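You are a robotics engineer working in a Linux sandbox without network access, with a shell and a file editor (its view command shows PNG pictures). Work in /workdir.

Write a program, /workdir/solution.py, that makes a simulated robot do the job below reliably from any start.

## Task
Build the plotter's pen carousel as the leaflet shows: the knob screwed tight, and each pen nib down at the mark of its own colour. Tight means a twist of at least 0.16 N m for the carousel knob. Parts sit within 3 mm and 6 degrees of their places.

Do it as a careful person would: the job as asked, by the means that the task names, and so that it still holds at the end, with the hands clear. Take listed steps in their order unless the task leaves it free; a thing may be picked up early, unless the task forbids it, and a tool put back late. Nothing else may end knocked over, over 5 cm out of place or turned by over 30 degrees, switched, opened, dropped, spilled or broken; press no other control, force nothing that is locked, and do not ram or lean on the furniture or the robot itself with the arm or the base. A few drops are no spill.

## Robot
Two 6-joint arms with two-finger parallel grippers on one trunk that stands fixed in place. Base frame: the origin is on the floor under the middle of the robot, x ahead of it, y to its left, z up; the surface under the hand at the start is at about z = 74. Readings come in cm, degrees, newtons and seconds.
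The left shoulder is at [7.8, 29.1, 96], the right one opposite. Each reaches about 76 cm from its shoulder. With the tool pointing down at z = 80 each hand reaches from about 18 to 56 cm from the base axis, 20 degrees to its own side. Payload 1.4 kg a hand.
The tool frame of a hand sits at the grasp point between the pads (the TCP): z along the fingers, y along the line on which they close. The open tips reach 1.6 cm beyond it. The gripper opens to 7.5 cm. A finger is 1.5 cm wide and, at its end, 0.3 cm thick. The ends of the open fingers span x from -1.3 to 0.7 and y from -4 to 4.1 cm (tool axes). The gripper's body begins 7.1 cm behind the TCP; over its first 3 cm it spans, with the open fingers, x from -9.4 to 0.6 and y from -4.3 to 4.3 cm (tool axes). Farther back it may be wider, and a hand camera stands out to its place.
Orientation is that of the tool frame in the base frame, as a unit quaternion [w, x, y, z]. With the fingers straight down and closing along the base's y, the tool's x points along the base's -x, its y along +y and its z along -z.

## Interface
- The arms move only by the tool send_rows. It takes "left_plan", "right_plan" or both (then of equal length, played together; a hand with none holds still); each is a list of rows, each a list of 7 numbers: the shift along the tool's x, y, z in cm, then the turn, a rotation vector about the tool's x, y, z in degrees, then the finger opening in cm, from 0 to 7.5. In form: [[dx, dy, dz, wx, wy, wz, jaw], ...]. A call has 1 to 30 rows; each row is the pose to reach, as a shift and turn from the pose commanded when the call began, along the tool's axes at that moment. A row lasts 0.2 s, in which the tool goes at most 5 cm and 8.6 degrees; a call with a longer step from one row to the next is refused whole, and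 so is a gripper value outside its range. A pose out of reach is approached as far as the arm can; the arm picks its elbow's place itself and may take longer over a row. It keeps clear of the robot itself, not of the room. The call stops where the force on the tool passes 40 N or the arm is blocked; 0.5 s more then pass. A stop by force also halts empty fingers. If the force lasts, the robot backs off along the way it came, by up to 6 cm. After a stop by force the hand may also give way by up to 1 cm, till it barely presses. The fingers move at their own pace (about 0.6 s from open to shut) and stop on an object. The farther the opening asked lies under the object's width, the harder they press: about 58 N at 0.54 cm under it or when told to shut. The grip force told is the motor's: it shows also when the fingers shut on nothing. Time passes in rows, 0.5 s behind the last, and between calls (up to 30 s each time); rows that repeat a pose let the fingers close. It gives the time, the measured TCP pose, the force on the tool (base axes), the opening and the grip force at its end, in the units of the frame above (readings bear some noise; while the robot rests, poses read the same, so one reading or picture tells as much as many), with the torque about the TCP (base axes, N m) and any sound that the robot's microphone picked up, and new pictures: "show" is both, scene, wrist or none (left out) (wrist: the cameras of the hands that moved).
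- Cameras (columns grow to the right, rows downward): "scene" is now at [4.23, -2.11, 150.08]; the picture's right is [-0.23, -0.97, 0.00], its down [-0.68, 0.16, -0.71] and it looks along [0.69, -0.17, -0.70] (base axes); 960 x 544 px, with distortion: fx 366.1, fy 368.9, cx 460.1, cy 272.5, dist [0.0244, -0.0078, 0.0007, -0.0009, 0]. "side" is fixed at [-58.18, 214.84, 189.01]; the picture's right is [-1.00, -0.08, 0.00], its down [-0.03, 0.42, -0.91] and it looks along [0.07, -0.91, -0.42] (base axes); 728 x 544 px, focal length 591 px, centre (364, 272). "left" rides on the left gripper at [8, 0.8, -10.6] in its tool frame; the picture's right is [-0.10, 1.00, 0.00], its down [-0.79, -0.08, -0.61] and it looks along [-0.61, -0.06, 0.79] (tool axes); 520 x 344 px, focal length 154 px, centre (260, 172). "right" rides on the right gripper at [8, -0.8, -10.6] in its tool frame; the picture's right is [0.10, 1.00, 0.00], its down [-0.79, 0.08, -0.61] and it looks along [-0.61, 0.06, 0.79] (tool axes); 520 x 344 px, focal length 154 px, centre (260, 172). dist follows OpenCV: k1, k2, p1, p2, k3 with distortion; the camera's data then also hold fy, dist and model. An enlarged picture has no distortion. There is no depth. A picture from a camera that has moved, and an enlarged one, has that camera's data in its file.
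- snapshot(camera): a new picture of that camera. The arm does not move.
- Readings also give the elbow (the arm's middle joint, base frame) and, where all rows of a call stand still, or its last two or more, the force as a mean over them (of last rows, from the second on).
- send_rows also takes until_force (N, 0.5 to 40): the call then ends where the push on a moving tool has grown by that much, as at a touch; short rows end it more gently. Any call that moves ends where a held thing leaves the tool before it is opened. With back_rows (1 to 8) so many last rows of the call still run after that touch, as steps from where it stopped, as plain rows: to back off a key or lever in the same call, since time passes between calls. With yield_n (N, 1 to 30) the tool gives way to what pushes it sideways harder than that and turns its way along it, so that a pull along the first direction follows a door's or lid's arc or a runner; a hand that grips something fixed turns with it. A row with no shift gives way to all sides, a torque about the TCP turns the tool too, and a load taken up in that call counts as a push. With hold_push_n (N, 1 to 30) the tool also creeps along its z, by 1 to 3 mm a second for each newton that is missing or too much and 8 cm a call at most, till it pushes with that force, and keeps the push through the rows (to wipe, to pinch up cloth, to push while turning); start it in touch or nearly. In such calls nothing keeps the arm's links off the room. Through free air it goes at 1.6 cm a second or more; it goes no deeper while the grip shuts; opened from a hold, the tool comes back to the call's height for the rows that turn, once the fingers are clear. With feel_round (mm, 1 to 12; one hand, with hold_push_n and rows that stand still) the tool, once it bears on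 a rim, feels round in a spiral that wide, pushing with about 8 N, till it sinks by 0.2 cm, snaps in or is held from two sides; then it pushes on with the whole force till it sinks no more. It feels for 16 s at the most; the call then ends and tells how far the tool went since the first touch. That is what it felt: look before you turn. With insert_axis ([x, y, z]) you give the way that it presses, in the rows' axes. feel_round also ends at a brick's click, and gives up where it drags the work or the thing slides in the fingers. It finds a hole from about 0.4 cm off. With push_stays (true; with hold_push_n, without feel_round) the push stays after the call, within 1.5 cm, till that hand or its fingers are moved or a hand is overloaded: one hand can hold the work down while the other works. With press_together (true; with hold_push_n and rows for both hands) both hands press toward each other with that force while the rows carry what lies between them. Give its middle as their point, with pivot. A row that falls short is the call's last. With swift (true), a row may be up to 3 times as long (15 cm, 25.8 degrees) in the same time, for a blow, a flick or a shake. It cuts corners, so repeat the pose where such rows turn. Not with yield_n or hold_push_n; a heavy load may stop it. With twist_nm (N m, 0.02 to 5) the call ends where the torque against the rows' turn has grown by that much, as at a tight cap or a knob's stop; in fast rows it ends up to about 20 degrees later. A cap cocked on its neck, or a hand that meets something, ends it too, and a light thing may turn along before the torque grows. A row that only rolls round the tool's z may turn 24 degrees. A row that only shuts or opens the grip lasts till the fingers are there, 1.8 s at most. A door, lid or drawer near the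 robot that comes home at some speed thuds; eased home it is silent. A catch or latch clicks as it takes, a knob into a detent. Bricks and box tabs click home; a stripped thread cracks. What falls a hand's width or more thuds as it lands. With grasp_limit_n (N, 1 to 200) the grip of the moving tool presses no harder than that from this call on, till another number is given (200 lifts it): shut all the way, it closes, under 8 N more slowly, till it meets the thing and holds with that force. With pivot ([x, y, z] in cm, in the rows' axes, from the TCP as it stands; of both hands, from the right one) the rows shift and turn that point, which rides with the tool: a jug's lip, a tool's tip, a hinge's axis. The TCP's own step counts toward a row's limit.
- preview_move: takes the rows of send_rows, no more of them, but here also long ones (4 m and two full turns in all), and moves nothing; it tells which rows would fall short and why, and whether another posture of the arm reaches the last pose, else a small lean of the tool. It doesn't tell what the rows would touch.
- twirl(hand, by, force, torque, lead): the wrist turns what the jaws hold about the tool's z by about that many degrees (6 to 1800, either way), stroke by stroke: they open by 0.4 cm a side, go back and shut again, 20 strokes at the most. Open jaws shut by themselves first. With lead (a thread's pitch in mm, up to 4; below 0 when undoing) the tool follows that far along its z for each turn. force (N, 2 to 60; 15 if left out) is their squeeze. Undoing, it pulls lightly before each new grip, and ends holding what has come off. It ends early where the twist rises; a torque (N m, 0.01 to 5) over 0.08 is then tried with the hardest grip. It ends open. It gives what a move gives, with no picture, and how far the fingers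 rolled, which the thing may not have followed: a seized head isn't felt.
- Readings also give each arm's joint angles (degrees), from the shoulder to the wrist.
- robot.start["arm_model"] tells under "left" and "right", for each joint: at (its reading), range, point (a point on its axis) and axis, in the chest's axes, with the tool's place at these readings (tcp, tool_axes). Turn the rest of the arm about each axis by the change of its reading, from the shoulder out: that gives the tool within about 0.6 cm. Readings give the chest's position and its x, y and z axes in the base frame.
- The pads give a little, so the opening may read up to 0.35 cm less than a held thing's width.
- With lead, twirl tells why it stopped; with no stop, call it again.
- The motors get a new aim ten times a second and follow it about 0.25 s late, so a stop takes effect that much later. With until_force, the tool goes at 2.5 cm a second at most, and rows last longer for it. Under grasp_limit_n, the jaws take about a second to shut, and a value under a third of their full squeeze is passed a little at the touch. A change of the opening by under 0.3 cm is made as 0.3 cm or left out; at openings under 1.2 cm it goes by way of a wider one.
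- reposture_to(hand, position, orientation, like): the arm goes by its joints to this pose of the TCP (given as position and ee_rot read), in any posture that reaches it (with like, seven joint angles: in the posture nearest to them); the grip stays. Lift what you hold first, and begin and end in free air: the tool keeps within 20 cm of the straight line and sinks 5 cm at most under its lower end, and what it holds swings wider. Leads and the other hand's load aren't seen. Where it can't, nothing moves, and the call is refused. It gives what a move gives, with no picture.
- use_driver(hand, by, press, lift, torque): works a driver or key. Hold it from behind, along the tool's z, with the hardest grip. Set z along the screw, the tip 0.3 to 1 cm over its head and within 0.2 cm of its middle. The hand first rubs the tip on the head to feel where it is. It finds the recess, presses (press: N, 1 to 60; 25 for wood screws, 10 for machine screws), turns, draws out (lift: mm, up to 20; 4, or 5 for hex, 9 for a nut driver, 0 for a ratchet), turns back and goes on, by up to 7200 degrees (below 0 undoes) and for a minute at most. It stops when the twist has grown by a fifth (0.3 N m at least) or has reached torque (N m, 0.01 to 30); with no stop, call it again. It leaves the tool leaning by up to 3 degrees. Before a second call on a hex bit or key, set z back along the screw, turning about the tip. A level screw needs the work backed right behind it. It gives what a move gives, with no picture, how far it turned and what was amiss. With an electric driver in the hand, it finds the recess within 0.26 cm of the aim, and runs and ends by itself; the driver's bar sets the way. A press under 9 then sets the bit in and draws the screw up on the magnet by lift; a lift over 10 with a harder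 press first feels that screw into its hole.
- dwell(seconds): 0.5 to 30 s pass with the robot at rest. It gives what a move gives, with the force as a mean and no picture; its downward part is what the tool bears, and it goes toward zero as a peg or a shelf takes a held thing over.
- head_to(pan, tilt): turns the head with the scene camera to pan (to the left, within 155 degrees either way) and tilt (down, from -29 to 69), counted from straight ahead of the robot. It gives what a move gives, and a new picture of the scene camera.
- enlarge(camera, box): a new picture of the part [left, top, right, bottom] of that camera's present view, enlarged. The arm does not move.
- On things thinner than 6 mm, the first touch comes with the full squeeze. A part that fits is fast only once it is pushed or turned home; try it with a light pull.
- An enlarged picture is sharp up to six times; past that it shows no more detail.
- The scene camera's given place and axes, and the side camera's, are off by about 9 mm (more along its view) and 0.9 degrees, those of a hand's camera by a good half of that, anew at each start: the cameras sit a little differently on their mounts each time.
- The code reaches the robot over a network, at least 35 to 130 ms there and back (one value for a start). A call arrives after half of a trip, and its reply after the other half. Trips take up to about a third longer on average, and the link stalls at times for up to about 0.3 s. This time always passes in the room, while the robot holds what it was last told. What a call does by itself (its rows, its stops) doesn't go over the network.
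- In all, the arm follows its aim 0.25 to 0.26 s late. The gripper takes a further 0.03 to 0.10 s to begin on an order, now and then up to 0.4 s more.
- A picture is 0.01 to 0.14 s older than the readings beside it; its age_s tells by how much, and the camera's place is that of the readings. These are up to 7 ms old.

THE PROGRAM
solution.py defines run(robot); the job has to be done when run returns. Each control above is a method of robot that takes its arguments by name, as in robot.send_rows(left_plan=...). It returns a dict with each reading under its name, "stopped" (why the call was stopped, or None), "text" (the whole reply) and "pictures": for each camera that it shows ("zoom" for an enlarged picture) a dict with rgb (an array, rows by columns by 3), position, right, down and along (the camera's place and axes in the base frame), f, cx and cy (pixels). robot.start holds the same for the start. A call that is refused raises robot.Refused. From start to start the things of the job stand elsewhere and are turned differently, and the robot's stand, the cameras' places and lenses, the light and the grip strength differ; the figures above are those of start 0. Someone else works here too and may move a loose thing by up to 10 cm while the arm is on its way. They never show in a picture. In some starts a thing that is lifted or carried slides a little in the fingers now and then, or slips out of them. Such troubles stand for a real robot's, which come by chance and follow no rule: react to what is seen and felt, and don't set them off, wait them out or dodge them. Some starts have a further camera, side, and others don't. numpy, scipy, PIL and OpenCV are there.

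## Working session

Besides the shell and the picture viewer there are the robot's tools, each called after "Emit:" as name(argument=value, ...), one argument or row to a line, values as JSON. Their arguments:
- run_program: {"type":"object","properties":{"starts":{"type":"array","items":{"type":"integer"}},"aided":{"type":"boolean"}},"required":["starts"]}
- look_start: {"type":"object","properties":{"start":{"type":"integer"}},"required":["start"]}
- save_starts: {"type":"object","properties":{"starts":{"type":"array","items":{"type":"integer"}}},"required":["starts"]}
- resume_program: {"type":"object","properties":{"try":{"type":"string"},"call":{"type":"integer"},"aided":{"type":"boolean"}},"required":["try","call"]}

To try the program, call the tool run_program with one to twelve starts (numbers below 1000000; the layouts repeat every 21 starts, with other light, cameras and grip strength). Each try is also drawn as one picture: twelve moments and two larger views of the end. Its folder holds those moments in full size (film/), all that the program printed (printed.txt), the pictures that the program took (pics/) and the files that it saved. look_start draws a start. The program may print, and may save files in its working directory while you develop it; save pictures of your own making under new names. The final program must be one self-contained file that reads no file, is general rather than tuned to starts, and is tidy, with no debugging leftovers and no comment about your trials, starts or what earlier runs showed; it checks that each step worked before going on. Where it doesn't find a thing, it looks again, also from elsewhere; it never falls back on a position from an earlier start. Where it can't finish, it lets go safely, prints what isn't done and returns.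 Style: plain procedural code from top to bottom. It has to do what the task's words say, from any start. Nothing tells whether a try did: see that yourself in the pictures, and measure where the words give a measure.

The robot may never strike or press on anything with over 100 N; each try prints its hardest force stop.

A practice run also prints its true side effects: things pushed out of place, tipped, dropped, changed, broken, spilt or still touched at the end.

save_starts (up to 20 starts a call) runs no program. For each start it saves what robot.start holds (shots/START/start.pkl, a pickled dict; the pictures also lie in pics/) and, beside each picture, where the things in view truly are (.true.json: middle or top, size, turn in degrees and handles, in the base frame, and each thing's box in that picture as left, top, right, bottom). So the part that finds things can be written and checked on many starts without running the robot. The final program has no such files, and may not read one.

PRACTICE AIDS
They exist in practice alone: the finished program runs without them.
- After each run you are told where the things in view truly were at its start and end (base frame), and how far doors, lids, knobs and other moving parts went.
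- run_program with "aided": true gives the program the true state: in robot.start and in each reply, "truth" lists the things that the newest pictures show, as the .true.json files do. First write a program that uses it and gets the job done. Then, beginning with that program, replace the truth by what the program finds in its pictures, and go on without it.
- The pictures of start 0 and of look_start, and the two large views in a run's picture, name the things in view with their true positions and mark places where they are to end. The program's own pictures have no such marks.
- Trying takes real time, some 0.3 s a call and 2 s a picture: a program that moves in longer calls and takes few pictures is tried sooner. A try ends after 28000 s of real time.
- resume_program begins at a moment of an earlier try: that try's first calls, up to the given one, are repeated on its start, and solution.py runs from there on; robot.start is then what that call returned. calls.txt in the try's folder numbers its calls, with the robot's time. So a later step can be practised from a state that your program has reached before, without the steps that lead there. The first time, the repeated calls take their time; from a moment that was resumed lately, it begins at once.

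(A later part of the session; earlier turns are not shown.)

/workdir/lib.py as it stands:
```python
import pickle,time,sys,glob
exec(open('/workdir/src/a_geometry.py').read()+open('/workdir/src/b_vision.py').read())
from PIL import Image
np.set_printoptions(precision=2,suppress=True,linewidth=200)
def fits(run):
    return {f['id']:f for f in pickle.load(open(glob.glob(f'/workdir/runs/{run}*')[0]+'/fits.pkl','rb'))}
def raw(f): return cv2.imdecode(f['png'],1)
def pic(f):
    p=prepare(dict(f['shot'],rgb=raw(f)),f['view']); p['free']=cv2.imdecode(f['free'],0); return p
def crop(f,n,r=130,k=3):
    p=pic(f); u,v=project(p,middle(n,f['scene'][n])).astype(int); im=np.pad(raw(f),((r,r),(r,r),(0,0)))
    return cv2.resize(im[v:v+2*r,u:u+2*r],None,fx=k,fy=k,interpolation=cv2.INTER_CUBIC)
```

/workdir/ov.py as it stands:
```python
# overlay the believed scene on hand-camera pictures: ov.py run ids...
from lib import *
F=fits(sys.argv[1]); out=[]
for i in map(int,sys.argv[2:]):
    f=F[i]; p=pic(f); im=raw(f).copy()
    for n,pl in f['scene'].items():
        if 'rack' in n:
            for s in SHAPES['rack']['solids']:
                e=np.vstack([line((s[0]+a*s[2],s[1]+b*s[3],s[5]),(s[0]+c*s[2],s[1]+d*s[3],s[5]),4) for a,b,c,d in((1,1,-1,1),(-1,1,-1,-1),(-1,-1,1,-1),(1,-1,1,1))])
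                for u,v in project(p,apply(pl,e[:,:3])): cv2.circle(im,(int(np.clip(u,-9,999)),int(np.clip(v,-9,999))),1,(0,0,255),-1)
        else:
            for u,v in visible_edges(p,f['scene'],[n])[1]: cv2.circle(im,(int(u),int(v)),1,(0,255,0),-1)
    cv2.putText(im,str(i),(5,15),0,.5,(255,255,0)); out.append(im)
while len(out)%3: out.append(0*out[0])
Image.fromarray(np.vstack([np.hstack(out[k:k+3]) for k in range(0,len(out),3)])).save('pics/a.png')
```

Emit:
run_program(
  starts=[21,22,23,24,25,26,27,28,29,30,31,32],
  aided=false,
)

```text
start 21: the program ran to its end; ended at 1260 s after 790 calls; force stops 0; side effects: none; picture: runs/020_start21/film.png
truly, at the start (base frame, cm): carousel base middle [52.6, -13.4, 77.6], turned -123.0 degrees; spacer tube middle [59.0, -29.6, 76.2], turned -98.0 degrees; guide disc middle [61.3, 24.2, 75.7], turned 4.0 degrees; black carousel pen middle [46.7, 18.9, 79.2], turned -96.0 degrees; red carousel pen middle [48.2, -36.9, 79.2], turned -92.0 degrees; orange carousel pen middle [47.8, -45.7, 79.2], turned -92.0 degrees; yellow carousel pen middle [47.6, 27.7, 79.2], turned -96.0 degrees; green carousel pen middle [46.3, 14.5, 79.2], turned -96.0 degrees; blue carousel pen middle [48.4, -32.5, 79.2], turned -92.0 degrees; purple carousel pen middle [47.2, 23.3, 79.2], turned -96.0 degrees; pink carousel pen middle [48.0, -41.3, 79.2], turned -92.0 degrees; carousel knob middle [61.6, -49.2, 76.0], turned 26.0 degrees; carousel disc board middle [53.3, 20.4, 76.6], turned -96.0 degrees; carousel knob board middle [54.5, -39.3, 76.6], turned -92.0 degrees; small yellow t-shirt middle [34.7, 50.8, 77.5], its own corners (two of the hem, then the upper outer ends) [[26.9, 50.1, 74.5], [34.1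, 51.1, 74.5], [39.8, 40.7, 74.5], [29.3, 58.3, 74.5]], the middle of its top edge [43.2, 48.4, 74.9], 21% lying open; shirt tote middle [45.2, 49.5, 77.0], turned -90.0 degrees
truly, at the end (base frame, cm): carousel base middle [34.8, -5.9, 77.6], turned -140.0 degrees; spacer tube middle [34.7, -5.9, 76.8], turned -52.0 degrees; guide disc middle [34.8, -5.9, 79.1], turned -50.0 degrees; black carousel pen middle [30.9, -3.8, 78.8], turned -128.0 degrees; red carousel pen middle [30.5, -7.2, 78.8], turned -59.0 degrees; orange carousel pen middle [32.7, -9.8, 78.8], turned -55.0 degrees; yellow carousel pen middle [36.1, -10.1, 78.8], turned -147.0 degrees; green carousel pen middle [38.7, -7.9, 78.8], turned -133.0 degrees; blue carousel pen middle [38.9, -4.6, 78.8], turned -45.0 degrees; purple carousel pen middle [36.8, -2.0, 78.8], turned -123.0 degrees; pink carousel pen middle [33.5, -1.7, 78.8], turned -58.0 degrees; carousel knob middle [34.8, -5.9, 81.2], turned 57.0 degrees; small yellow t-shirt middle [34.7, 50.8, 77.5], its own corners (two of the hem, then the upper outer ends) [[26.9, 50.1, 74.5], [34.1, 51.1, 74.5], [39.8, 40.7, 74.5], [29.3, 58.3, 74.5]], the middle of its top edge [43.2, 48.4, 74.9], 21% lying open; shirt tote middle [45.2, 49.5, 77.0], turned -90.0 degrees; small green t-shirt middle [55.6, 50.2, 77.6], its own corners (two of the hem, then the upper outer ends) [[53.8, 49.4, 76.5], [55.9, 48.8, 74.5], [57.5, 56.3, 74.5], [58.0, 39.8, 75.2]], the middle of its top edge [61.8, 49.9, 74.5], 20% lying open; carousel knob board middle [54.5, -39.4, 76.6], turned -92.0 degrees
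yellow pen: the yellow pen is not where it was; looking again
yellow pen: the yellow pen is not where it was; looking again
yellow pen: the yellow pen is not where it was; looking again
yellow pen: the yellow pen is not where it was; looking again
yellow pen: the yellow pen is not where it was; looking again
The carousel is built.

start 22: the program ran to its end; ended at 969 s after 620 calls; force stops 0; side effects: none; picture: runs/020_start22/film.png
truly, at the start (base frame, cm): carousel base middle [53.1, -7.5, 77.6], turned -102.0 degrees; spacer tube middle [63.8, -33.6, 76.2], turned 115.0 degrees; guide disc middle [59.4, 25.0, 75.7], turned 107.0 degrees; black carousel pen middle [48.1, 16.8, 79.2], turned -94.0 degrees; red carousel pen middle [48.3, -34.8, 79.2], turned -85.0 degrees; orange carousel pen middle [49.0, -43.6, 79.2], turned -85.0 degrees; yellow carousel pen middle [48.8, 25.6, 79.2], turned -94.0 degrees; green carousel pen middle [47.8, 12.4, 79.2], turned -94.0 degrees; blue carousel pen middle [47.9, -30.4, 79.2], turned -85.0 degrees; purple carousel pen middle [48.4, 21.2, 79.2], turned -94.0 degrees; pink carousel pen middle [48.6, -39.2, 79.2], turned -85.0 degrees; carousel knob middle [55.3, -50.0, 75.2], turned 55.0 degrees; carousel disc board middle [54.6, 18.5, 76.6], turned -94.0 degrees; small yellow t-shirt middle [34.7, 50.8, 77.5], its own corners (two of the hem, then the upper outer ends) [[26.9, 50.1, 74.5], [34.1, 51.1, 74.5], [39.8, 40.7, 74.5], [29.3, 58.3, 74.5]], the middle of its top edge [43.2, 48.4, 74.9], 21% lying open; shirt tote middle [45.2, 49.5, 77.0], turned -90.0 degrees; carousel knob board middle [54.8, -36.4, 76.6], turned -85.0 degrees
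truly, at the end (base frame, cm): carousel base middle [35.1, -7.0, 77.6], turned -48.0 degrees; spacer tube middle [35.2, -6.9, 76.8], turned -175.0 degrees; guide disc middle [35.1, -7.0, 79.1], turned 42.0 degrees; black carousel pen middle [33.2, -10.9, 78.8], turned -103.0 degrees; red carousel pen middle [36.6, -11.1, 78.8], turned -55.0 degrees; orange carousel pen middle [39.1, -8.9, 78.8], turned -71.0 degrees; yellow carousel pen middle [39.3, -5.5, 78.8], turned -154.0 degrees; green carousel pen middle [37.0, -3.0, 78.8], turned -101.0 degrees; blue carousel pen middle [33.7, -2.8, 78.8], turned -58.0 degrees; purple carousel pen middle [31.2, -5.1, 78.8], turned -136.0 degrees; pink carousel pen middle [31.0, -8.4, 78.8], turned -41.0 degrees; carousel knob middle [35.1, -7.0, 81.2], turned 116.0 degrees; small yellow t-shirt middle [34.7, 50.8, 77.5], its own corners (two of the hem, then the upper outer ends) [[26.9, 50.1, 74.5], [34.1, 51.1, 74.5], [39.8, 40.7, 74.5], [29.3, 58.3, 74.5]], the middle of its top edge [43.2, 48.4, 74.9], 21% lying open; shirt tote middle [45.2, 49.5, 77.0], turned -90.0 degrees; small green t-shirt middle [55.6, 50.2, 77.6], its own corners (two of the hem, then the upper outer ends) [[53.8, 49.4, 76.5], [55.9, 48.8, 74.5], [57.5, 56.3, 74.5], [58.0, 39.8, 75.2]], the middle of its top edge [61.8, 49.9, 74.5], 20% lying open; carousel knob board middle [54.8, -36.5, 76.6], turned -85.0 degrees
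blue pen: the right hand did not get there: stopped in row 5 (right hand): the held thing left the tool; the commanded pose is now the measured one; looking again
The carousel is built.

start 23: the program ran to its end; ended at 988 s after 588 calls; force stops 0; side effects: none; picture: runs/020_start23/film.png
truly, at the start (base frame, cm): carousel base middle [52.8, -8.9, 77.6], turned -93.0 degrees; spacer tube middle [62.4, -48.8, 76.0], turned -63.0 degrees; guide disc middle [60.6, 13.8, 75.7], turned -27.0 degrees; black carousel pen middle [46.1, 16.3, 79.2], turned -95.0 degrees; red carousel pen middle [48.5, -37.0, 79.2], turned -85.0 degrees; orange carousel pen middle [49.3, -45.8, 79.2], turned -85.0 degrees; yellow carousel pen middle [46.9, 25.0, 79.2], turned -95.0 degrees; green carousel pen middle [45.6, 11.9, 79.2], turned -95.0 degrees; blue carousel pen middle [48.1, -32.7, 79.2], turned -85.0 degrees; purple carousel pen middle [46.5, 20.7, 79.2], turned -95.0 degrees; pink carousel pen middle [48.9, -41.4, 79.2], turned -85.0 degrees; carousel knob middle [60.8, -42.1, 76.0], turned -27.0 degrees; carousel knob board middle [55.0, -38.6, 76.6], turned -85.0 degrees; carousel disc board middle [52.6, 17.9, 76.6], turned -95.0 degrees; small yellow t-shirt middle [34.6, 50.8, 77.5], its own corners (two of the hem, then the upper outer ends) [[26.9, 50.1, 74.5], [34.1, 51.1, 74.5], [39.7, 40.7, 74.5], [29.2, 58.3, 74.5]], the middle of its top edge [43.1, 48.4, 74.9], 21% lying open; shirt tote middle [45.2, 49.5, 77.0], turned -90.0 degrees
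truly, at the end (base frame, cm): carousel base middle [34.7, -6.2, 77.6], turned -50.0 degrees; spacer tube middle [34.8, -6.2, 76.8], turned 23.0 degrees; guide disc middle [34.8, -6.2, 79.1], turned -50.0 degrees; black carousel pen middle [32.7, -10.1, 78.8], turned -101.0 degrees; red carousel pen middle [36.1, -10.4, 78.8], turned -61.0 degrees; orange carousel pen middle [38.6, -8.1, 78.8], turned -19.0 degrees; yellow carousel pen middle [39.0, -4.9, 78.8], turned -157.0 degrees; green carousel pen middle [36.8, -2.2, 78.8], turned -93.0 degrees; blue carousel pen middle [33.4, -2.0, 78.8], turned -56.0 degrees; purple carousel pen middle [30.9, -4.2, 78.8], turned -136.0 degrees; pink carousel pen middle [30.6, -7.5, 78.8], turned -30.0 degrees; carousel knob middle [34.7, -6.2, 81.2], turned 66.0 degrees; small yellow t-shirt middle [34.6, 50.8, 77.5], its own corners (two of the hem, then the upper outer ends) [[26.9, 50.1, 74.5], [34.1, 51.1, 74.5], [39.7, 40.7, 74.5], [29.2, 58.3, 74.5]], the middle of its top edge [43.1, 48.4, 74.9], 21% lying open; shirt tote middle [45.2, 49.5, 77.0], turned -90.0 degrees; small green t-shirt middle [55.6, 50.3, 77.6], its own corners (two of the hem, then the upper outer ends) [[53.8, 49.4, 76.5], [55.9, 48.8, 74.5], [57.5, 56.3, 74.5], [58.0, 39.8, 75.2]], the middle of its top edge [61.8, 49.9, 74.5], 20% lying open; carousel knob board middle [55.0, -38.7, 76.6], turned -85.0 degrees
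The carousel is built.

start 24: the program ran to its end; ended at 1038 s after 645 calls; force stops 0; side effects: none; picture: runs/020_start24/film.png
truly, at the start (base frame, cm): carousel base middle [52.8, -20.5, 77.6], turned -79.0 degrees; spacer tube middle [55.7, -38.9, 76.2], turned -16.0 degrees; guide disc middle [59.5, 4.0, 75.7], turned -56.0 degrees; black carousel pen middle [46.7, 5.7, 79.2], turned -82.0 degrees; red carousel pen middle [46.3, -44.9, 79.2], turned -91.0 degrees; orange carousel pen middle [46.1, -53.7, 79.2], turned -91.0 degrees; yellow carousel pen middle [45.5, 14.4, 79.2], turned -82.0 degrees; green carousel pen middle [47.3, 1.3, 79.2], turned -82.0 degrees; blue carousel pen middle [46.3, -40.5, 79.2], turned -91.0 degrees; purple carousel pen middle [46.1, 10.0, 79.2], turned -82.0 degrees; pink carousel pen middle [46.2, -49.3, 79.2], turned -91.0 degrees; carousel knob middle [63.3, -58.3, 75.4], turned 84.0 degrees; carousel knob board middle [52.6, -47.2, 76.6], turned -91.0 degrees; carousel disc board middle [52.7, 8.7, 76.6], turned -82.0 degrees; small yellow t-shirt middle [34.7, 40.8, 77.5], its own corners (two of the hem, then the upper outer ends) [[26.9, 40.1, 74.5], [34.1, 41.1, 74.5], [39.7, 30.7, 74.5], [29.3, 48.3, 74.5]], the middle of its top edge [43.2, 38.4, 74.9], 21% lying open; shirt tote middle [45.2, 39.5, 77.0], turned -90.0 degrees
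truly, at the end (base frame, cm): carousel base middle [35.1, -6.7, 77.6], turned -48.0 degrees; spacer tube middle [35.1, -6.7, 76.8], turned 44.0 degrees; guide disc middle [35.1, -6.7, 79.1], turned -48.0 degrees; black carousel pen middle [33.2, -10.6, 78.8], turned -65.0 degrees; red carousel pen middle [36.6, -10.8, 78.8], turned -53.0 degrees; orange carousel pen middle [39.1, -8.6, 78.8], turned -27.0 degrees; yellow carousel pen middle [39.2, -5.2, 78.8], turned -128.0 degrees; green carousel pen middle [36.9, -2.7, 78.8], turned -84.0 degrees; blue carousel pen middle [33.6, -2.6, 78.8], turned -53.0 degrees; purple carousel pen middle [31.2, -4.8, 78.8], turned -110.0 degrees; pink carousel pen middle [31.0, -8.2, 78.8], turned -24.0 degrees; carousel knob middle [35.1, -6.7, 81.2], turned -158.0 degrees; small yellow t-shirt middle [34.7, 40.8, 77.5], its own corners (two of the hem, then the upper outer ends) [[26.9, 40.1, 74.5], [34.1, 41.1, 74.5], [39.7, 30.7, 74.5], [29.3, 48.3, 74.5]], the middle of its top edge [43.2, 38.4, 74.9], 21% lying open; shirt tote middle [45.2, 39.5, 77.0], turned -90.0 degrees; carousel knob board middle [52.6, -47.2, 76.6], turned -91.0 degrees; small green t-shirt middle [55.6, 40.2, 77.6], its own corners (two of the hem, then the upper outer ends) [[53.8, 39.4, 76.5], [55.9, 38.8, 74.5], [57.5, 46.3, 74.5], [58.0, 29.8, 75.2]], the middle of its top edge [61.8, 39.9, 74.5], 20% lying open
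The carousel is built.

start 25: the program ran to its end; ended at 980 s after 609 calls; force stops 0; side effects: none; picture: runs/020_start25/film.png
truly, at the start (base frame, cm): carousel base middle [51.8, -14.7, 77.6], turned -87.0 degrees; spacer tube middle [56.1, -35.4, 76.2], turned -35.0 degrees; guide disc middle [56.6, 7.0, 75.7], turned -104.0 degrees; black carousel pen middle [47.4, 13.0, 79.2], turned -92.0 degrees; red carousel pen middle [46.9, -40.3, 79.2], turned -89.0 degrees; orange carousel pen middle [47.1, -49.1, 79.2], turned -89.0 degrees; yellow carousel pen middle [47.8, 21.7, 79.2], turned -92.0 degrees; green carousel pen middle [47.3, 8.6, 79.2], turned -92.0 degrees; blue carousel pen middle [46.9, -35.9, 79.2], turned -89.0 degrees; purple carousel pen middle [47.6, 17.3, 79.2], turned -92.0 degrees; pink carousel pen middle [47.0, -44.7, 79.2], turned -89.0 degrees; carousel knob middle [56.8, -48.6, 76.0], turned 115.0 degrees; carousel knob board middle [53.4, -42.4, 76.6], turned -89.0 degrees; carousel disc board middle [53.9, 14.9, 76.6], turned -92.0 degrees; small yellow t-shirt middle [34.6, 45.8, 77.5], its own corners (two of the hem, then the upper outer ends) [[26.9, 45.1, 74.5], [34.1, 46.1, 74.5], [39.7, 35.7, 74.5], [29.2, 53.3, 74.5]], the middle of its top edge [43.1, 43.4, 74.9], 21% lying open; shirt tote middle [45.2, 44.5, 77.0], turned -90.0 degrees
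truly, at the end (base frame, cm): carousel base middle [35.0, -7.1, 77.6], turned -49.0 degrees; spacer tube middle [35.0, -7.2, 76.8], turned 18.0 degrees; guide disc middle [35.0, -7.1, 79.1], turned -139.0 degrees; black carousel pen middle [33.1, -11.0, 78.8], turned -90.0 degrees; red carousel pen middle [36.4, -11.3, 78.8], turned -99.0 degrees; orange carousel pen middle [39.0, -9.0, 78.8], turned -19.0 degrees; yellow carousel pen middle [39.1, -5.7, 78.8], turned -138.0 degrees; green carousel pen middle [37.0, -3.1, 78.8], turned -85.0 degrees; blue carousel pen middle [33.6, -2.9, 78.8], turned -57.0 degrees; purple carousel pen middle [31.1, -5.1, 78.8], turned -127.0 degrees; pink carousel pen middle [30.9, -8.5, 78.8], turned -33.0 degrees; carousel knob middle [35.0, -7.1, 81.2], turned 106.0 degrees; small yellow t-shirt middle [34.6, 45.8, 77.5], its own corners (two of the hem, then the upper outer ends) [[26.9, 45.1, 74.5], [34.1, 46.1, 74.5], [39.7, 35.7, 74.5], [29.2, 53.3, 74.5]], the middle of its top edge [43.1, 43.4, 74.9], 21% lying open; shirt tote middle [45.2, 44.5, 77.0], turned -90.0 degrees; carousel knob board middle [53.4, -42.5, 76.6], turned -89.0 degrees; small green t-shirt middle [55.6, 45.3, 77.6], its own corners (two of the hem, then the upper outer ends) [[53.8, 44.4, 76.5], [55.9, 43.8, 74.5], [57.5, 51.3, 74.5], [58.0, 34.8, 75.2]], the middle of its top edge [61.8, 44.9, 74.5], 20% lying open
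The carousel is built.

start 26: the program ran to its end; ended at 961 s after 605 calls; force stops 0; side effects: none; picture: runs/020_start26/film.png
truly, at the start (base frame, cm): carousel base middle [51.8, -16.2, 77.6], turned -102.0 degrees; spacer tube middle [53.4, -42.8, 76.2], turned -54.0 degrees; guide disc middle [56.0, 8.9, 75.7], turned -103.0 degrees; black carousel pen middle [47.1, 10.7, 79.2], turned -94.0 degrees; red carousel pen middle [45.6, -39.5, 79.2], turned -80.0 degrees; orange carousel pen middle [47.2, -48.1, 79.2], turned -80.0 degrees; yellow carousel pen middle [47.7, 19.5, 79.2], turned -94.0 degrees; green carousel pen middle [46.8, 6.4, 79.2], turned -94.0 degrees; blue carousel pen middle [44.8, -35.2, 79.2], turned -80.0 degrees; purple carousel pen middle [47.4, 15.1, 79.2], turned -94.0 degrees; pink carousel pen middle [46.4, -43.8, 79.2], turned -80.0 degrees; carousel knob middle [61.6, -46.9, 76.0], turned 116.0 degrees; carousel disc board middle [53.6, 12.5, 76.6], turned -94.0 degrees; small yellow t-shirt middle [34.7, 45.8, 77.5], its own corners (two of the hem, then the upper outer ends) [[26.9, 45.1, 74.5], [34.1, 46.1, 74.5], [39.7, 35.7, 74.5], [29.3, 53.3, 74.5]], the middle of its top edge [43.2, 43.4, 74.9], 21% lying open; carousel knob board middle [52.3, -40.5, 76.6], turned -80.0 degrees; shirt tote middle [45.2, 44.5, 77.0], turned -90.0 degrees
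truly, at the end (base frame, cm): carousel base middle [35.1, -7.4, 77.6], turned -48.0 degrees; spacer tube middle [35.2, -7.4, 76.8], turned -7.0 degrees; guide disc middle [35.1, -7.4, 79.1], turned -138.0 degrees; black carousel pen middle [33.3, -11.4, 78.8], turned -98.0 degrees; red carousel pen middle [36.6, -11.6, 78.8], turned -50.0 degrees; orange carousel pen middle [39.1, -9.3, 78.8], turned 22.0 degrees; yellow carousel pen middle [39.3, -5.9, 78.8], turned -155.0 degrees; green carousel pen middle [37.0, -3.5, 78.8], turned -91.0 degrees; blue carousel pen middle [33.7, -3.3, 78.8], turned -58.0 degrees; purple carousel pen middle [31.2, -5.5, 78.8], turned -128.0 degrees; pink carousel pen middle [31.0, -8.9, 78.8], turned -18.0 degrees; carousel knob middle [35.1, -7.4, 81.2], turned -178.0 degrees; small yellow t-shirt middle [34.7, 45.8, 77.5], its own corners (two of the hem, then the upper outer ends) [[26.9, 45.1, 74.5], [34.1, 46.1, 74.5], [39.7, 35.7, 74.5], [29.3, 53.3, 74.5]], the middle of its top edge [43.2, 43.4, 74.9], 21% lying open; shirt tote middle [45.2, 44.5, 77.0], turned -90.0 degrees; carousel knob board middle [52.3, -40.5, 76.6], turned -80.0 degrees; small green t-shirt middle [55.6, 45.2, 77.6], its own corners (two of the hem, then the upper outer ends) [[53.8, 44.4, 76.5], [55.9, 43.8, 74.5], [57.5, 51.3, 74.5], [58.0, 34.8, 75.2]], the middle of its top edge [61.8, 44.9, 74.5], 20% lying open
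orange pen: the orange pen is not where it was; looking again
The carousel is built.

start 27: the program ran to its end; ended at 1059 s after 639 calls; force stops 0; side effects: none; picture: runs/020_start27/film.png
truly, at the start (base frame, cm): carousel base middle [58.1, -14.5, 77.6], turned -95.0 degrees; spacer tube middle [68.8, -37.2, 75.9], turned 3.0 degrees; guide disc middle [61.6, 12.1, 75.7], turned -74.0 degrees; black carousel pen middle [52.0, 15.8, 79.2], turned -90.0 degrees; red carousel pen middle [51.6, -34.5, 79.2], turned -86.0 degrees; orange carousel pen middle [52.2, -43.3, 79.2], turned -86.0 degrees; yellow carousel pen middle [52.0, 24.6, 79.2], turned -90.0 degrees; green carousel pen middle [52.0, 11.4, 79.2], turned -90.0 degrees; blue carousel pen middle [51.3, -30.1, 79.2], turned -86.0 degrees; purple carousel pen middle [52.0, 20.2, 79.2], turned -90.0 degrees; pink carousel pen middle [51.9, -38.9, 79.2], turned -86.0 degrees; carousel knob middle [61.7, -44.3, 76.0], turned 15.0 degrees; carousel disc board middle [58.4, 18.0, 76.6], turned -90.0 degrees; carousel knob board middle [58.2, -36.2, 76.6], turned -86.0 degrees; small yellow t-shirt middle [39.7, 50.8, 77.5], its own corners (two of the hem, then the upper outer ends) [[31.9, 50.1, 74.5], [39.1, 51.1, 74.5], [44.8, 40.7, 74.5], [34.3, 58.3, 74.5]], the middle of its top edge [48.2, 48.4, 74.9], 21% lying open; shirt tote middle [50.2, 49.5, 77.0], turned -90.0 degrees
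truly, at the end (base frame, cm): carousel base middle [34.6, -6.5, 77.6], turned -48.0 degrees; spacer tube middle [34.6, -6.5, 76.8], turned 71.0 degrees; guide disc middle [34.7, -6.5, 79.1], turned -138.0 degrees; black carousel pen middle [32.7, -10.5, 78.8], turned -108.0 degrees; red carousel pen middle [36.1, -10.7, 78.8], turned -55.0 degrees; orange carousel pen middle [38.6, -8.4, 78.8], turned -19.0 degrees; yellow carousel pen middle [38.8, -5.0, 78.8], turned -149.0 degrees; green carousel pen middle [36.5, -2.6, 78.8], turned -97.0 degrees; blue carousel pen middle [33.2, -2.4, 78.8], turned -66.0 degrees; purple carousel pen middle [30.7, -4.6, 78.8], turned -133.0 degrees; pink carousel pen middle [30.5, -8.0, 78.8], turned -31.0 degrees; carousel knob middle [34.6, -6.5, 81.2], turned 56.0 degrees; small yellow t-shirt middle [39.7, 50.8, 77.5], its own corners (two of the hem, then the upper outer ends) [[31.9, 50.1, 74.5], [39.1, 51.1, 74.5], [44.8, 40.7, 74.5], [34.3, 58.3, 74.5]], the middle of its top edge [48.2, 48.4, 74.9], 21% lying open; shirt tote middle [50.2, 49.5, 77.0], turned -90.0 degrees; carousel knob board middle [58.2, -36.3, 76.6], turned -86.0 degrees
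tube: the tube is not where it was; looking again
tube: the right hand did not get there: stopped in row 19 (right hand): the held thing left the tool; the commanded pose is now the measured one; looking again
The carousel is built.

start 28: the program ran to its end; ended at 991 s after 597 calls; force stops 0; side effects: none; picture: runs/020_start28/film.png
truly, at the start (base frame, cm): carousel base middle [52.8, -22.6, 77.6], turned -73.0 degrees; spacer tube middle [58.0, -41.4, 76.2], turned 143.0 degrees; guide disc middle [58.8, 18.3, 75.7], turned 2.0 degrees; black carousel pen middle [48.6, 5.8, 79.2], turned -85.0 degrees; red carousel pen middle [47.1, -48.1, 79.2], turned -85.0 degrees; orange carousel pen middle [47.9, -56.9, 79.2], turned -85.0 degrees; yellow carousel pen middle [47.8, 14.6, 79.2], turned -85.0 degrees; green carousel pen middle [49.0, 1.5, 79.2], turned -85.0 degrees; blue carousel pen middle [46.7, -43.7, 79.2], turned -85.0 degrees; purple carousel pen middle [48.2, 10.2, 79.2], turned -85.0 degrees; pink carousel pen middle [47.5, -52.5, 79.2], turned -85.0 degrees; carousel knob middle [61.8, -53.1, 76.0], turned 80.0 degrees; carousel disc board middle [54.8, 8.6, 76.6], turned -85.0 degrees; carousel knob board middle [53.6, -49.7, 76.6], turned -85.0 degrees; small yellow t-shirt middle [34.7, 40.8, 77.5], its own corners (two of the hem, then the upper outer ends) [[26.9, 40.1, 74.5], [34.1, 41.1, 74.5], [39.7, 30.7, 74.5], [29.3, 48.3, 74.5]], the middle of its top edge [43.2, 38.4, 74.9], 21% lying open; shirt tote middle [45.2, 39.5, 77.0], turned -90.0 degrees
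truly, at the end (base frame, cm): carousel base middle [34.9, -5.5, 77.6], turned -50.0 degrees; spacer tube middle [34.9, -5.4, 76.8], turned -164.0 degrees; guide disc middle [34.9, -5.5, 79.1], turned -50.0 degrees; black carousel pen middle [32.9, -9.4, 78.8], turned -128.0 degrees; red carousel pen middle [36.2, -9.6, 78.8], turned -57.0 degrees; orange carousel pen middle [38.7, -7.5, 78.8], turned 18.0 degrees; yellow carousel pen middle [39.1, -4.1, 78.8], turned -139.0 degrees; green carousel pen middle [36.9, -1.6, 78.8], turned -82.0 degrees; blue carousel pen middle [33.6, -1.3, 78.8], turned -44.0 degrees; purple carousel pen middle [31.0, -3.5, 78.8], turned -110.0 degrees; pink carousel pen middle [30.8, -6.8, 78.8], turned -16.0 degrees; carousel knob middle [34.9, -5.5, 81.2], turned -168.0 degrees; small yellow t-shirt middle [34.7, 40.8, 77.5], its own corners (two of the hem, then the upper outer ends) [[26.9, 40.1, 74.5], [34.1, 41.1, 74.5], [39.7, 30.7, 74.5], [29.3, 48.3, 74.5]], the middle of its top edge [43.2, 38.4, 74.9], 21% lying open; shirt tote middle [45.2, 39.5, 77.0], turned -90.0 degrees; carousel knob board middle [53.6, -49.7, 76.6], turned -85.0 degrees; small green t-shirt middle [55.6, 40.2, 77.6], its own corners (two of the hem, then the upper outer ends) [[53.8, 39.4, 76.5], [55.9, 38.8, 74.5], [57.5, 46.3, 74.5], [58.0, 29.8, 75.2]], the middle of its top edge [61.8, 39.9, 74.5], 20% lying open
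knob: the knob is not where it was; looking again
The carousel is built.

start 29: the program ran to its end; ended at 941 s after 586 calls; force stops 0; side effects: none; picture: runs/020_start29/film.png
truly, at the start (base frame, cm): carousel base middle [52.2, -19.0, 77.6], turned -90.0 degrees; spacer tube middle [58.6, -49.9, 76.2], turned 68.0 degrees; guide disc middle [58.0, -0.2, 75.7], turned -60.0 degrees; black carousel pen middle [47.6, 6.8, 79.2], turned -91.0 degrees; red carousel pen middle [48.4, -47.5, 79.2], turned -104.0 degrees; orange carousel pen middle [46.3, -56.0, 79.2], turned -104.0 degrees; yellow carousel pen middle [47.7, 15.6, 79.2], turned -91.0 degrees; green carousel pen middle [47.5, 2.4, 79.2], turned -91.0 degrees; blue carousel pen middle [49.4, -43.2, 79.2], turned -104.0 degrees; purple carousel pen middle [47.7, 11.2, 79.2], turned -91.0 degrees; pink carousel pen middle [47.4, -51.7, 79.2], turned -104.0 degrees; carousel knob middle [59.3, -58.6, 76.0], turned 33.0 degrees; carousel disc board middle [54.0, 8.9, 76.6], turned -91.0 degrees; small yellow t-shirt middle [34.7, 40.8, 77.5], its own corners (two of the hem, then the upper outer ends) [[26.9, 40.1, 74.5], [34.1, 41.1, 74.5], [39.7, 30.7, 74.5], [29.3, 48.3, 74.5]], the middle of its top edge [43.2, 38.4, 74.9], 21% lying open; carousel knob board middle [54.1, -51.1, 76.6], turned -104.0 degrees; shirt tote middle [45.2, 39.5, 77.0], turned -90.0 degrees
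truly, at the end (base frame, cm): carousel base middle [34.9, -6.4, 77.6], turned -54.0 degrees; spacer tube middle [34.9, -6.4, 76.8], turned 173.0 degrees; guide disc middle [34.9, -6.4, 79.1], turned -54.0 degrees; black carousel pen middle [32.6, -10.1, 78.8], turned -114.0 degrees; red carousel pen middle [36.0, -10.7, 78.8], turned -53.0 degrees; orange carousel pen middle [38.7, -8.7, 78.8], turned -10.0 degrees; yellow carousel pen middle [39.2, -5.3, 78.8], turned -103.0 degrees; green carousel pen middle [37.2, -2.6, 78.8], turned -102.0 degrees; blue carousel pen middle [33.9, -2.1, 78.8], turned -79.0 degrees; purple carousel pen middle [31.2, -4.1, 78.8], turned -121.0 degrees; pink carousel pen middle [30.7, -7.4, 78.8], turned -36.0 degrees; carousel knob middle [34.9, -6.4, 81.2], turned 54.0 degrees; small yellow t-shirt middle [34.7, 40.8, 77.5], its own corners (two of the hem, then the upper outer ends) [[26.9, 40.1, 74.5], [34.1, 41.1, 74.5], [39.7, 30.7, 74.5], [29.3, 48.3, 74.5]], the middle of its top edge [43.2, 38.4, 74.9], 21% lying open; shirt tote middle [45.2, 39.5, 77.0], turned -90.0 degrees; carousel knob board middle [54.1, -51.1, 76.6], turned -103.0 degrees; small green t-shirt middle [55.6, 40.2, 77.6], its own corners (two of the hem, then the upper outer ends) [[53.8, 39.4, 76.5], [55.9, 38.8, 74.5], [57.5, 46.3, 74.5], [58.0, 29.8, 75.2]], the middle of its top edge [61.8, 39.9, 74.5], 20% lying open
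The carousel is built.

start 30: the program ran to its end; ended at 1031 s after 616 calls; force stops 0; side effects: none; picture: runs/020_start30/film.png
truly, at the start (base frame, cm): carousel base middle [53.1, -21.5, 77.6], turned -78.0 degrees; spacer tube middle [63.4, -55.6, 75.9], turned 82.0 degrees; guide disc middle [63.5, 5.8, 75.6], turned 90.0 degrees; black carousel pen middle [47.0, 5.8, 79.2], turned -90.0 degrees; red carousel pen middle [47.9, -45.5, 79.2], turned -102.0 degrees; orange carousel pen middle [46.0, -54.1, 79.2], turned -102.0 degrees; yellow carousel pen middle [47.0, 14.6, 79.2], turned -90.0 degrees; green carousel pen middle [47.0, 1.4, 79.2], turned -90.0 degrees; blue carousel pen middle [48.8, -41.2, 79.2], turned -102.0 degrees; purple carousel pen middle [47.0, 10.2, 79.2], turned -90.0 degrees; pink carousel pen middle [47.0, -49.8, 79.2], turned -102.0 degrees; carousel knob middle [53.9, -50.3, 76.0], turned 143.0 degrees; carousel disc board middle [53.4, 8.0, 76.6], turned -90.0 degrees; small yellow t-shirt middle [34.7, 40.8, 77.5], its own corners (two of the hem, then the upper outer ends) [[26.9, 40.1, 74.5], [34.1, 41.1, 74.5], [39.7, 30.7, 74.5], [29.3, 48.3, 74.5]], the middle of its top edge [43.2, 38.4, 74.9], 21% lying open; shirt tote middle [45.2, 39.5, 77.0], turned -90.0 degrees; carousel knob board middle [53.7, -49.1, 76.6], turned -102.0 degrees
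truly, at the end (base frame, cm): carousel base middle [34.7, -5.9, 77.6], turned -47.0 degrees; spacer tube middle [34.6, -5.9, 76.8], turned -179.0 degrees; guide disc middle [34.7, -5.9, 79.1], turned 43.0 degrees; black carousel pen middle [32.9, -9.8, 78.8], turned -93.0 degrees; red carousel pen middle [36.2, -10.0, 78.8], turned -45.0 degrees; orange carousel pen middle [38.7, -7.7, 78.8], turned -24.0 degrees; yellow carousel pen middle [38.9, -4.4, 78.8], turned -137.0 degrees; green carousel pen middle [36.5, -1.9, 78.8], turned -78.0 degrees; blue carousel pen middle [33.2, -1.8, 78.8], turned -75.0 degrees; purple carousel pen middle [30.7, -4.1, 78.8], turned -118.0 degrees; pink carousel pen middle [30.6, -7.4, 78.8], turned -38.0 degrees; carousel knob middle [34.7, -5.9, 81.2], turned -155.0 degrees; small yellow t-shirt middle [34.7, 40.8, 77.5], its own corners (two of the hem, then the upper outer ends) [[26.9, 40.1, 74.5], [34.1, 41.1, 74.5], [39.7, 30.7, 74.5], [29.3, 48.3, 74.5]], the middle of its top edge [43.2, 38.4, 74.9], 21% lying open; shirt tote middle [45.2, 39.5, 77.0], turned -90.0 degrees; carousel knob board middle [53.7, -49.1, 76.6], turned -102.0 degrees; small green t-shirt middle [55.6, 40.2, 77.6], its own corners (two of the hem, then the upper outer ends) [[53.8, 39.4, 76.5], [55.9, 38.8, 74.5], [57.5, 46.3, 74.5], [58.0, 29.8, 75.2]], the middle of its top edge [61.8, 39.9, 74.5], 20% lying open
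The carousel is built.

start 31: the program ran to its end; ended at 1235 s after 704 calls; force stops 0; side effects: none; picture: runs/020_start31/film.png
truly, at the start (base frame, cm): carousel base middle [51.9, -7.3, 77.6], turned -92.0 degrees; spacer tube middle [62.6, -47.8, 75.9], turned -81.0 degrees; guide disc middle [60.2, 24.2, 75.7], turned -47.0 degrees; black carousel pen middle [45.8, 15.6, 79.2], turned -95.0 degrees; red carousel pen middle [47.3, -34.7, 79.2], turned -92.0 degrees; orange carousel pen middle [47.0, -43.5, 79.2], turned -92.0 degrees; yellow carousel pen middle [46.5, 24.4, 79.2], turned -95.0 degrees; green carousel pen middle [45.4, 11.2, 79.2], turned -95.0 degrees; blue carousel pen middle [47.4, -30.3, 79.2], turned -92.0 degrees; purple carousel pen middle [46.1, 20.0, 79.2], turned -95.0 degrees; pink carousel pen middle [47.1, -39.1, 79.2], turned -92.0 degrees; carousel knob middle [58.4, -39.9, 76.0], turned -44.0 degrees; carousel disc board middle [52.3, 17.3, 76.6], turned -95.0 degrees; carousel knob board middle [53.6, -37.1, 76.6], turned -92.0 degrees; small yellow t-shirt middle [34.6, 50.8, 77.5], its own corners (two of the hem, then the upper outer ends) [[26.9, 50.1, 74.5], [34.1, 51.1, 74.5], [39.7, 40.7, 74.5], [29.2, 58.3, 74.5]], the middle of its top edge [43.1, 48.4, 74.9], 21% lying open; shirt tote middle [45.2, 49.5, 77.0], turned -90.0 degrees
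truly, at the end (base frame, cm): carousel base middle [35.4, -6.2, 77.6], turned -68.0 degrees; spacer tube middle [35.5, -6.3, 76.8], turned -20.0 degrees; guide disc middle [35.4, -6.2, 79.1], turned -69.0 degrees; black carousel pen middle [32.2, -9.3, 78.8], turned -134.0 degrees; red carousel pen middle [35.3, -10.6, 78.8], turned -84.0 degrees; orange carousel pen middle [38.4, -9.4, 78.8], turned -105.0 degrees; yellow carousel pen middle [39.8, -6.3, 78.8], turned -106.0 degrees; green carousel pen middle [38.6, -3.2, 78.8], turned -121.0 degrees; blue carousel pen middle [35.5, -1.8, 78.8], turned -28.0 degrees; purple carousel pen middle [32.4, -3.1, 78.8], turned -135.0 degrees; pink carousel pen middle [31.1, -6.1, 78.8], turned -57.0 degrees; carousel knob middle [35.4, -6.2, 81.2], turned -57.0 degrees; small yellow t-shirt middle [34.6, 50.8, 77.5], its own corners (two of the hem, then the upper outer ends) [[26.9, 50.1, 74.5], [34.1, 51.1, 74.5], [39.7, 40.7, 74.5], [29.2, 58.3, 74.5]], the middle of its top edge [43.1, 48.4, 74.9], 21% lying open; shirt tote middle [45.2, 49.5, 77.0], turned -90.0 degrees; small green t-shirt middle [55.6, 50.3, 77.6], its own corners (two of the hem, then the upper outer ends) [[53.8, 49.4, 76.5], [55.9, 48.8, 74.5], [57.5, 56.3, 74.5], [58.0, 39.8, 75.2]], the middle of its top edge [61.8, 49.9, 74.5], 20% lying open; carousel knob board middle [53.0, -36.5, 76.6], turned -92.0 degrees
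tube: the fingers missed the tube; looking again
knob: the right hand did not get there: stopped in row 2 (right hand): the arm was blocked; the commanded pose is now the measured one; looking again
knob: the right hand did not get there: stopped in row 25 (right hand): the arm was blocked; the commanded pose is now the measured one; looking again
blue pen: the blue pen is not where it was; looking again
The carousel is built.

start 32: the program ran to its end; ended at 1116 s after 701 calls; force stops 0; side effects: none; picture: runs/020_start32/film.png
truly, at the start (base frame, cm): carousel base middle [52.7, -13.3, 77.6], turned -86.0 degrees; spacer tube middle [54.4, -53.2, 75.9], turned -22.0 degrees; guide disc middle [63.1, 22.7, 75.7], turned -67.0 degrees; black carousel pen middle [49.0, 12.9, 79.2], turned -88.0 degrees; red carousel pen middle [46.5, -39.5, 79.2], turned -93.0 degrees; orange carousel pen middle [46.1, -48.3, 79.2], turned -93.0 degrees; yellow carousel pen middle [48.7, 21.7, 79.2], turned -88.0 degrees; green carousel pen middle [49.1, 8.5, 79.2], turned -88.0 degrees; blue carousel pen middle [46.7, -35.1, 79.2], turned -93.0 degrees; purple carousel pen middle [48.8, 17.3, 79.2], turned -88.0 degrees; pink carousel pen middle [46.3, -43.9, 79.2], turned -93.0 degrees; carousel knob middle [64.9, -44.9, 75.5], turned -94.0 degrees; small yellow t-shirt middle [34.7, 45.8, 77.5], its own corners (two of the hem, then the upper outer ends) [[26.9, 45.1, 74.5], [34.1, 46.1, 74.5], [39.7, 35.7, 74.5], [29.3, 53.3, 74.5]], the middle of its top edge [43.2, 43.4, 74.9], 21% lying open; shirt tote middle [45.2, 44.5, 77.0], turned -90.0 degrees; carousel knob board middle [52.8, -42.0, 76.6], turned -93.0 degrees; small green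 t-shirt middle [55.6, 45.2, 77.6], its own corners (two of the hem, then the upper outer ends) [[53.8, 44.4, 76.5], [55.9, 43.8, 74.5], [57.5, 51.3, 74.5], [58.0, 34.8, 75.2]], the middle of its top edge [61.8, 44.9, 74.5], 20% lying open
truly, at the end (base frame, cm): carousel base middle [34.9, -6.0, 77.6], turned -48.0 degrees; spacer tube middle [34.9, -6.0, 76.8], turned 158.0 degrees; guide disc middle [34.9, -6.0, 79.1], turned -139.0 degrees; black carousel pen middle [32.9, -10.0, 78.8], turned -113.0 degrees; red carousel pen middle [36.3, -10.2, 78.8], turned -58.0 degrees; orange carousel pen middle [38.9, -8.0, 78.8], turned -81.0 degrees; yellow carousel pen middle [39.0, -4.6, 78.8], turned -147.0 degrees; green carousel pen middle [36.8, -2.1, 78.8], turned -79.0 degrees; blue carousel pen middle [33.5, -1.9, 78.8], turned -63.0 degrees; purple carousel pen middle [31.0, -4.1, 78.8], turned -128.0 degrees; pink carousel pen middle [30.7, -7.4, 78.8], turned -33.0 degrees; carousel knob middle [34.9, -6.0, 81.2], turned -1.0 degrees; small yellow t-shirt middle [34.7, 45.8, 77.5], its own corners (two of the hem, then the upper outer ends) [[26.9, 45.1, 74.5], [34.1, 46.1, 74.5], [39.7, 35.7, 74.5], [29.3, 53.3, 74.5]], the middle of its top edge [43.2, 43.4, 74.9], 21% lying open; shirt tote middle [45.2, 44.5, 77.0], turned -90.0 degrees; carousel knob board middle [52.8, -42.0, 76.6], turned -92.0 degrees; small green t-shirt middle [55.6, 45.2, 77.6], its own corners (two of the hem, then the upper outer ends) [[53.8, 44.4, 76.5], [55.9, 43.8, 74.5], [57.5, 51.3, 74.5], [58.0, 34.8, 75.2]], the middle of its top edge [61.8, 44.9, 74.5], 20% lying open
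tube: the right hand did not get there: stopped in row 6 (right hand): the held thing left the tool; the commanded pose is now the measured one; looking again
The carousel is built.
```

```bash
cd /workdir && cp solution.py old/solution_020.py && cp -r src old/src_v5 && cat dr.py | head -30; python3 dr.py 020_start21 | cut -c1-220 | head -70
```

```text
import glob,re,sys
# condensed story of every step with trouble: dr.py RUN [all]
for d in sorted(glob.glob(f'runs/{sys.argv[1]}*')):
    L=open(d+'/log.txt').read().split('\n'); steps=[]; 
    for l in L:
        if l.startswith('do_step'): steps.append([l.split()[1],[]]); continue
        if not steps: continue
        S=steps[-1][1]; f=lambda s:re.sub(r'\s+',' ',s).replace('[ ','[').replace(' ]',']')
        r1=lambda s:re.sub(r'(\d\.\d)\d',r'\1',f(s))
        if l.startswith('DROP'): S.append('DROP')
        elif l.startswith('PRINT') and 'DROPPED' not in l: S.append('!'+re.sub(r'PRINT [^:]*: |the \w+ hand did not get there: |; looking again|; the commanded.*|stopped in row|\(\w+ hand\)','',l)[:48]+(f'(L{last})' if 'where' in l or 'sit' in l else ''))
        elif l.startswith('   => found') and 'search '+'x' and steps[-1][0]!='base':
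            m=re.match(r'   => found (\w+) (\[.*?\]) (\d+) (.*)',l)
            if m and lastname==steps[-1][0]: S.append(r1(f'F{m[2]}t{m[3]} true{m[4]}') if m[1]=='True' else 'nf')
        elif re.match(r'   -> (left|right)',l): w=l.split(); S.append(f'{w[1][0]}:{w[2][0]}p{w[4]}l{w[10]}r{w[12]}')
        elif l.startswith(('stage','lower')): S.append(l.split()[0])
        elif l.startswith('  L'): last=l.split()[0][1:]; lastname=l.split()[1]
    for n,S in steps:
        if any('GAVE' in s for s in S) or len(sys.argv)>2 and any(s[0]=='!' for s in S): print(d[9:],n,' '.join(S[1:]),'\n')
```

```bash
cd /workdir && python3 dr.py 020_start31 | cut -c1-220 | head -90
```

```text
(no output)
```

```bash
cd /workdir && python3 dr.py 020_ all | cut -c1-700; W=170 ./lg 020_start21 'do_step yellow' 24 'L[0-9]|PRINT|->|=>|insert|line_up|stage|lower|misfit'
```

```text
start21 yellow lower !the yellow pen is not where it was(L161) lower !the yellow pen is not where it was(L177) lower !the yellow pen is not where it was(L201) lower !the yellow pen is not where it was(L216) lower !the yellow pen is not where it was(L241) lower 

start21 purple lower !PRINT The carousel is built. 

start22 blue ! 5 : the held thing left the tool F[48.3 -30.1 79.1]t0 trueNone r:sp20l20r4.0 lower 

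start22 purple lower !PRINT The carousel is built. 

start23 purple lower !PRINT The carousel is built. 

start24 purple lower !PRINT The carousel is built. 

start25 purple lower !PRINT The carousel is built. 

start26 orange !the orange pen is not where it was(L181) lower 

start26 purple lower !PRINT The carousel is built. 

start27 tube !the tube is not where it was(L33) stage ! 19 : the held thing left the tool F[35.9 -33.3 75.8]t0 trueNone r:sp20l20r7.1 lower 

start27 purple lower !PRINT The carousel is built. 

start28 knob r:sp41l40r2.9 !the knob is not where it was(L68) F[58.0 -52.3 75.6]t0 trueNone r:sp30l30r2.2 stage r:sp0l0r9.1 lower 

start28 purple lower !PRINT The carousel is built. 

start29 purple lower !PRINT The carousel is built. 

start30 purple lower !PRINT The carousel is built. 

start31 tube !the fingers missed the tube F[65.4 -45.4 76.1]t13 trueNone r:sp50l58r1.7 r:sp48l56r1.7 stage r:sp10l20r5.2 lower 

start31 knob r:sp20l23r2.2 ! 2 : the arm was blocked ! 25 : the arm was blocked F[59.6 -38.3 75.6]t0 trueNone r:sp25l25r2.3 stage r:sp0l0r2.4 lower 

start31 blue lower !the blue pen is not where it was(L218) lower 

start31 purple lower !PRINT The carousel is built. 

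start32 tube r:sp21l25r2.6 ! 6 : the held thing left the tool F[53.2 -46.5 76.2]t90 trueNone r:sp5l95r2.8 stage r:sp30l64r4.2 stage r:sp10l21r6.6 lower 

start32 purple lower !PRINT The carousel is built. 

insert yellow
 -> left square pitch 20 heading -3 outward -3 lean 20 room 2.5
 L146 yellow 0.61 g7 at [47.7 27.77 78.83] moved [0.04 0.3 -0.34] [0.5 -0.4 -0.] tilt 0.6 
 L147 yellow 0.64 polished at [47.64 27.79 78.91] moved [-0.02 0.31 -0.27] [0.8 -0.3 3.4] tilt 0.8 
 L148 yellow 0.60 g1 at [47.73 27.66 78.76] moved [0.09 -0.13 -0.15] [0.2 0.9 0.] tilt 1.1 
 L149 yellow 0.63 g3 at [47.82 27.7 83.25] moved [0.08 0.02 0.04] [0.4 0.7 0.] tilt 1.9 
 -> grip point [0.01 0.01 0.96] lean 21.5 side 0.0
 L150 base 0.65 g5 at [34.67 -6.44 77.62] moved [-0.01 -0.02 -0.01] [0.1 -0.1 -0.1] tilt 0.1 
 L151 yellow 0.70 g3 at [35.98 -10.5 86.8] moved [-0.01 0.02 0.02] [-0.1 -0.2 -0.] tilt 0.1 
line_up left
 L152 base 0.63 g1 at [34.67 -6.48 77.63] moved [0.01 -0.02 0.01] [0.1 -0.1 0.] tilt 0.2 
 L153 yellow 0.65 g1 at [36.01 -10.7 82.33] moved [0. -0.01 -0.01] [0.1 0.1 -0.] tilt 0.3 
 misfit yellow [0.03 3.55 0.32]
 -> sag 0.49 head [1.43 -2.87] twist [-0.6 1.19 -0.2]
lower left
 L154 base 0.62 g1 at [34.61 -6.51 77.62] moved [-0.04 -0.01 -0.] [0. -0.2 0.] tilt 0.2 
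 L155 yellow 0.66 g1 at [35.94 -10.68 81.18] moved [-0.01 0.01 0.03] [-0.7 -0.3 0.] tilt 0.7 
 misfit yellow [0.02 2.41 0.69]
 L156 base 0.64 g1 at [34.59 -6.53 77.62] moved [0.01 -0.02 -0.01] [0. -0.1 0.7] tilt 0.1 
 L157 yellow 0.46 g1 at [36.04 -10.64 79.23] moved [0.03 -0.05 -0.05] [0.4 0.2 -0.] tilt 0.5 
 misfit yellow [0.09 0.45 0.52]
 L158 base 0.64 g1 at [34.53 -6.58 77.66] moved [-0.05 -0.05 0.04] [0.5 0.3 -0.] tilt 0.5 
 L159 yellow 0.00 g1 at [35.96 -10.8 78.68] moved [0. 0. 0.] [0. 0. 0.] tilt 0.4 
 L160 yellow 0.22 g91 at [37.26 -12.68 77.61] moved [1.3 -1.88 -1.06] [-4.4 -7.3 -0.] tilt 8.9 
```

```bash
cd /workdir && W=170 ./lg 020_start31 'do_step blue' 30 'L[0-9]|PRINT|misfit' | tail -18 | cut -c1-110; W=170 ./lg 020_start26 'L17[5-9] ' 9 'L[0-9]|PRINT|misfit' | cut -c1-110; python3 ov.py 020_start21 156 157 159; cp pics/a.png pics/b.png; python3 ov.py 020_start31 214 215 217;cp pics/a.png pics/c.png;  python3 ov.py 020_start26 179 180 181; python3 -c "
from PIL import Image; import numpy as np
Image.fromarray(np.vstack([np.array(Image.open('/workdir/pics/%s.png'%k)) for k in 'bca'])).save('/workdir/pics/a.png')"
```

```text
 L208 base 0.67 g1 at [36.05 -7.45 77.63] moved [0.04 -0.08 0.01] [0. 0. -0.2] tilt 0.0 
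 L209 blue 0.57 g1 at [36.04 -2.95 82.46] moved [0. 0. 0.02] [0.9 -0.2 -0.] tilt 0.9 
 misfit blue [0.16 3.69 0.92]
 L210 base 0.64 g1 at [35.94 -7.36 77.69] moved [-0.1 0.09 0.07] [-0.1 -0. 0.2] tilt 0.1 
 L211 blue 0.61 g1 at [36.01 -2.97 82.49] moved [-0. -0. -0.02] [-1. 0.3 -0.] tilt 0.8 
 misfit blue [0.07 3.72 0.78]
 L212 base 0.65 g1 at [36.03 -7.42 77.57] moved [0.09 -0.08 -0.06] [-0. 0. -0.] tilt 0.0 
 L213 blue 0.55 g1 at [36.04 -3.08 81.31] moved [0. -0. 0.02] [1. -0.4 0.] tilt 0.8 
 misfit blue [0.02 2.53 0.77]
 L214 base 0.62 g1 at [36.02 -7.4 77.65] moved [-0.02 0.02 0.02] [-0. 0.1 -0.3] tilt 0.1 
 L215 blue 0.57 g1 at [36.08 -2.98 79.35] moved [-0. -0.02 0.02] [0.1 -0.1 -0.] tilt 0.5 
 misfit blue [0.05 0.57 0.51]
 L216 base 0.65 g1 at [35.97 -7.4 77.65] moved [-0.05 0. 0.02] [-1. -0. 0.3] tilt 1.0 
 L217 blue 0.00 g1 at [36.03 -2.98 78.76] moved [0. 0. 0.] [0. 0. 0.] tilt 1.1 
 L218 blue 0.20 g91 at [36.43 -0.16 77.88] moved [0.4 2.82 -0.88] [20.1 1.3 0.2] tilt 21.2 
PRINT blue pen: the blue pen is not where it was; looking again
 L219 blue 0.50 g3 at [36.06 -2.88 81.46] moved [0. 0.02 -0.02] [-0.6 0.2 0.] tilt 0.7 
 L220 base 0.58 g6 at [34.01 -5.73 78.46] moved [-2.56 -1. 0.33] [0.1 -1.3 22.6] tilt 1.3 
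 L175 orange 0.69 g3 at [47.17 -49.25 83.57] moved [0.05 -0.03 -0.2] [1.2 1.6 -0.] tilt 0.4 
 L176 base 0.70 g5 at [35.53 -6.53 77.31] moved [0.32 1.21 -0.32] [-1.7 -2.9 0.1] tilt 3.4 
 L177 orange 0.72 g3 at [39.12 -9.37 87.01] moved [0. 0. -0.] [-0.1 0.1 0.] tilt 3.3 
 L178 orange 0.67 g91 at [39.12 -9.36 87.] moved [0.01 0.01 -0.01] [-0.3 0.1 0.] tilt 3.3 
 L179 base 0.67 g1 at [34.91 -6.1 77.66] moved [0.03 0.04 0.03] [0.4 0.3 -0.2] tilt 0.5 
 L180 orange 0.69 g1 at [38.84 -8.11 82.49] moved [-0. -0.01 0.01] [0.2 -0.1 0.] tilt 0.4 
 L181 orange 0.70 g91 at [38.84 -8.1 82.49] moved [-0.01 -0.01 0.01] [0. -0. 0.] tilt 0.5 
PRINT orange pen: the orange pen is not where it was; looking again
 L182 orange 0.72 g3 at [38.92 -8.09 85.35] moved [-0. -0.01 0.01] [-0.1 0.1 -0.] tilt 0.4 
```

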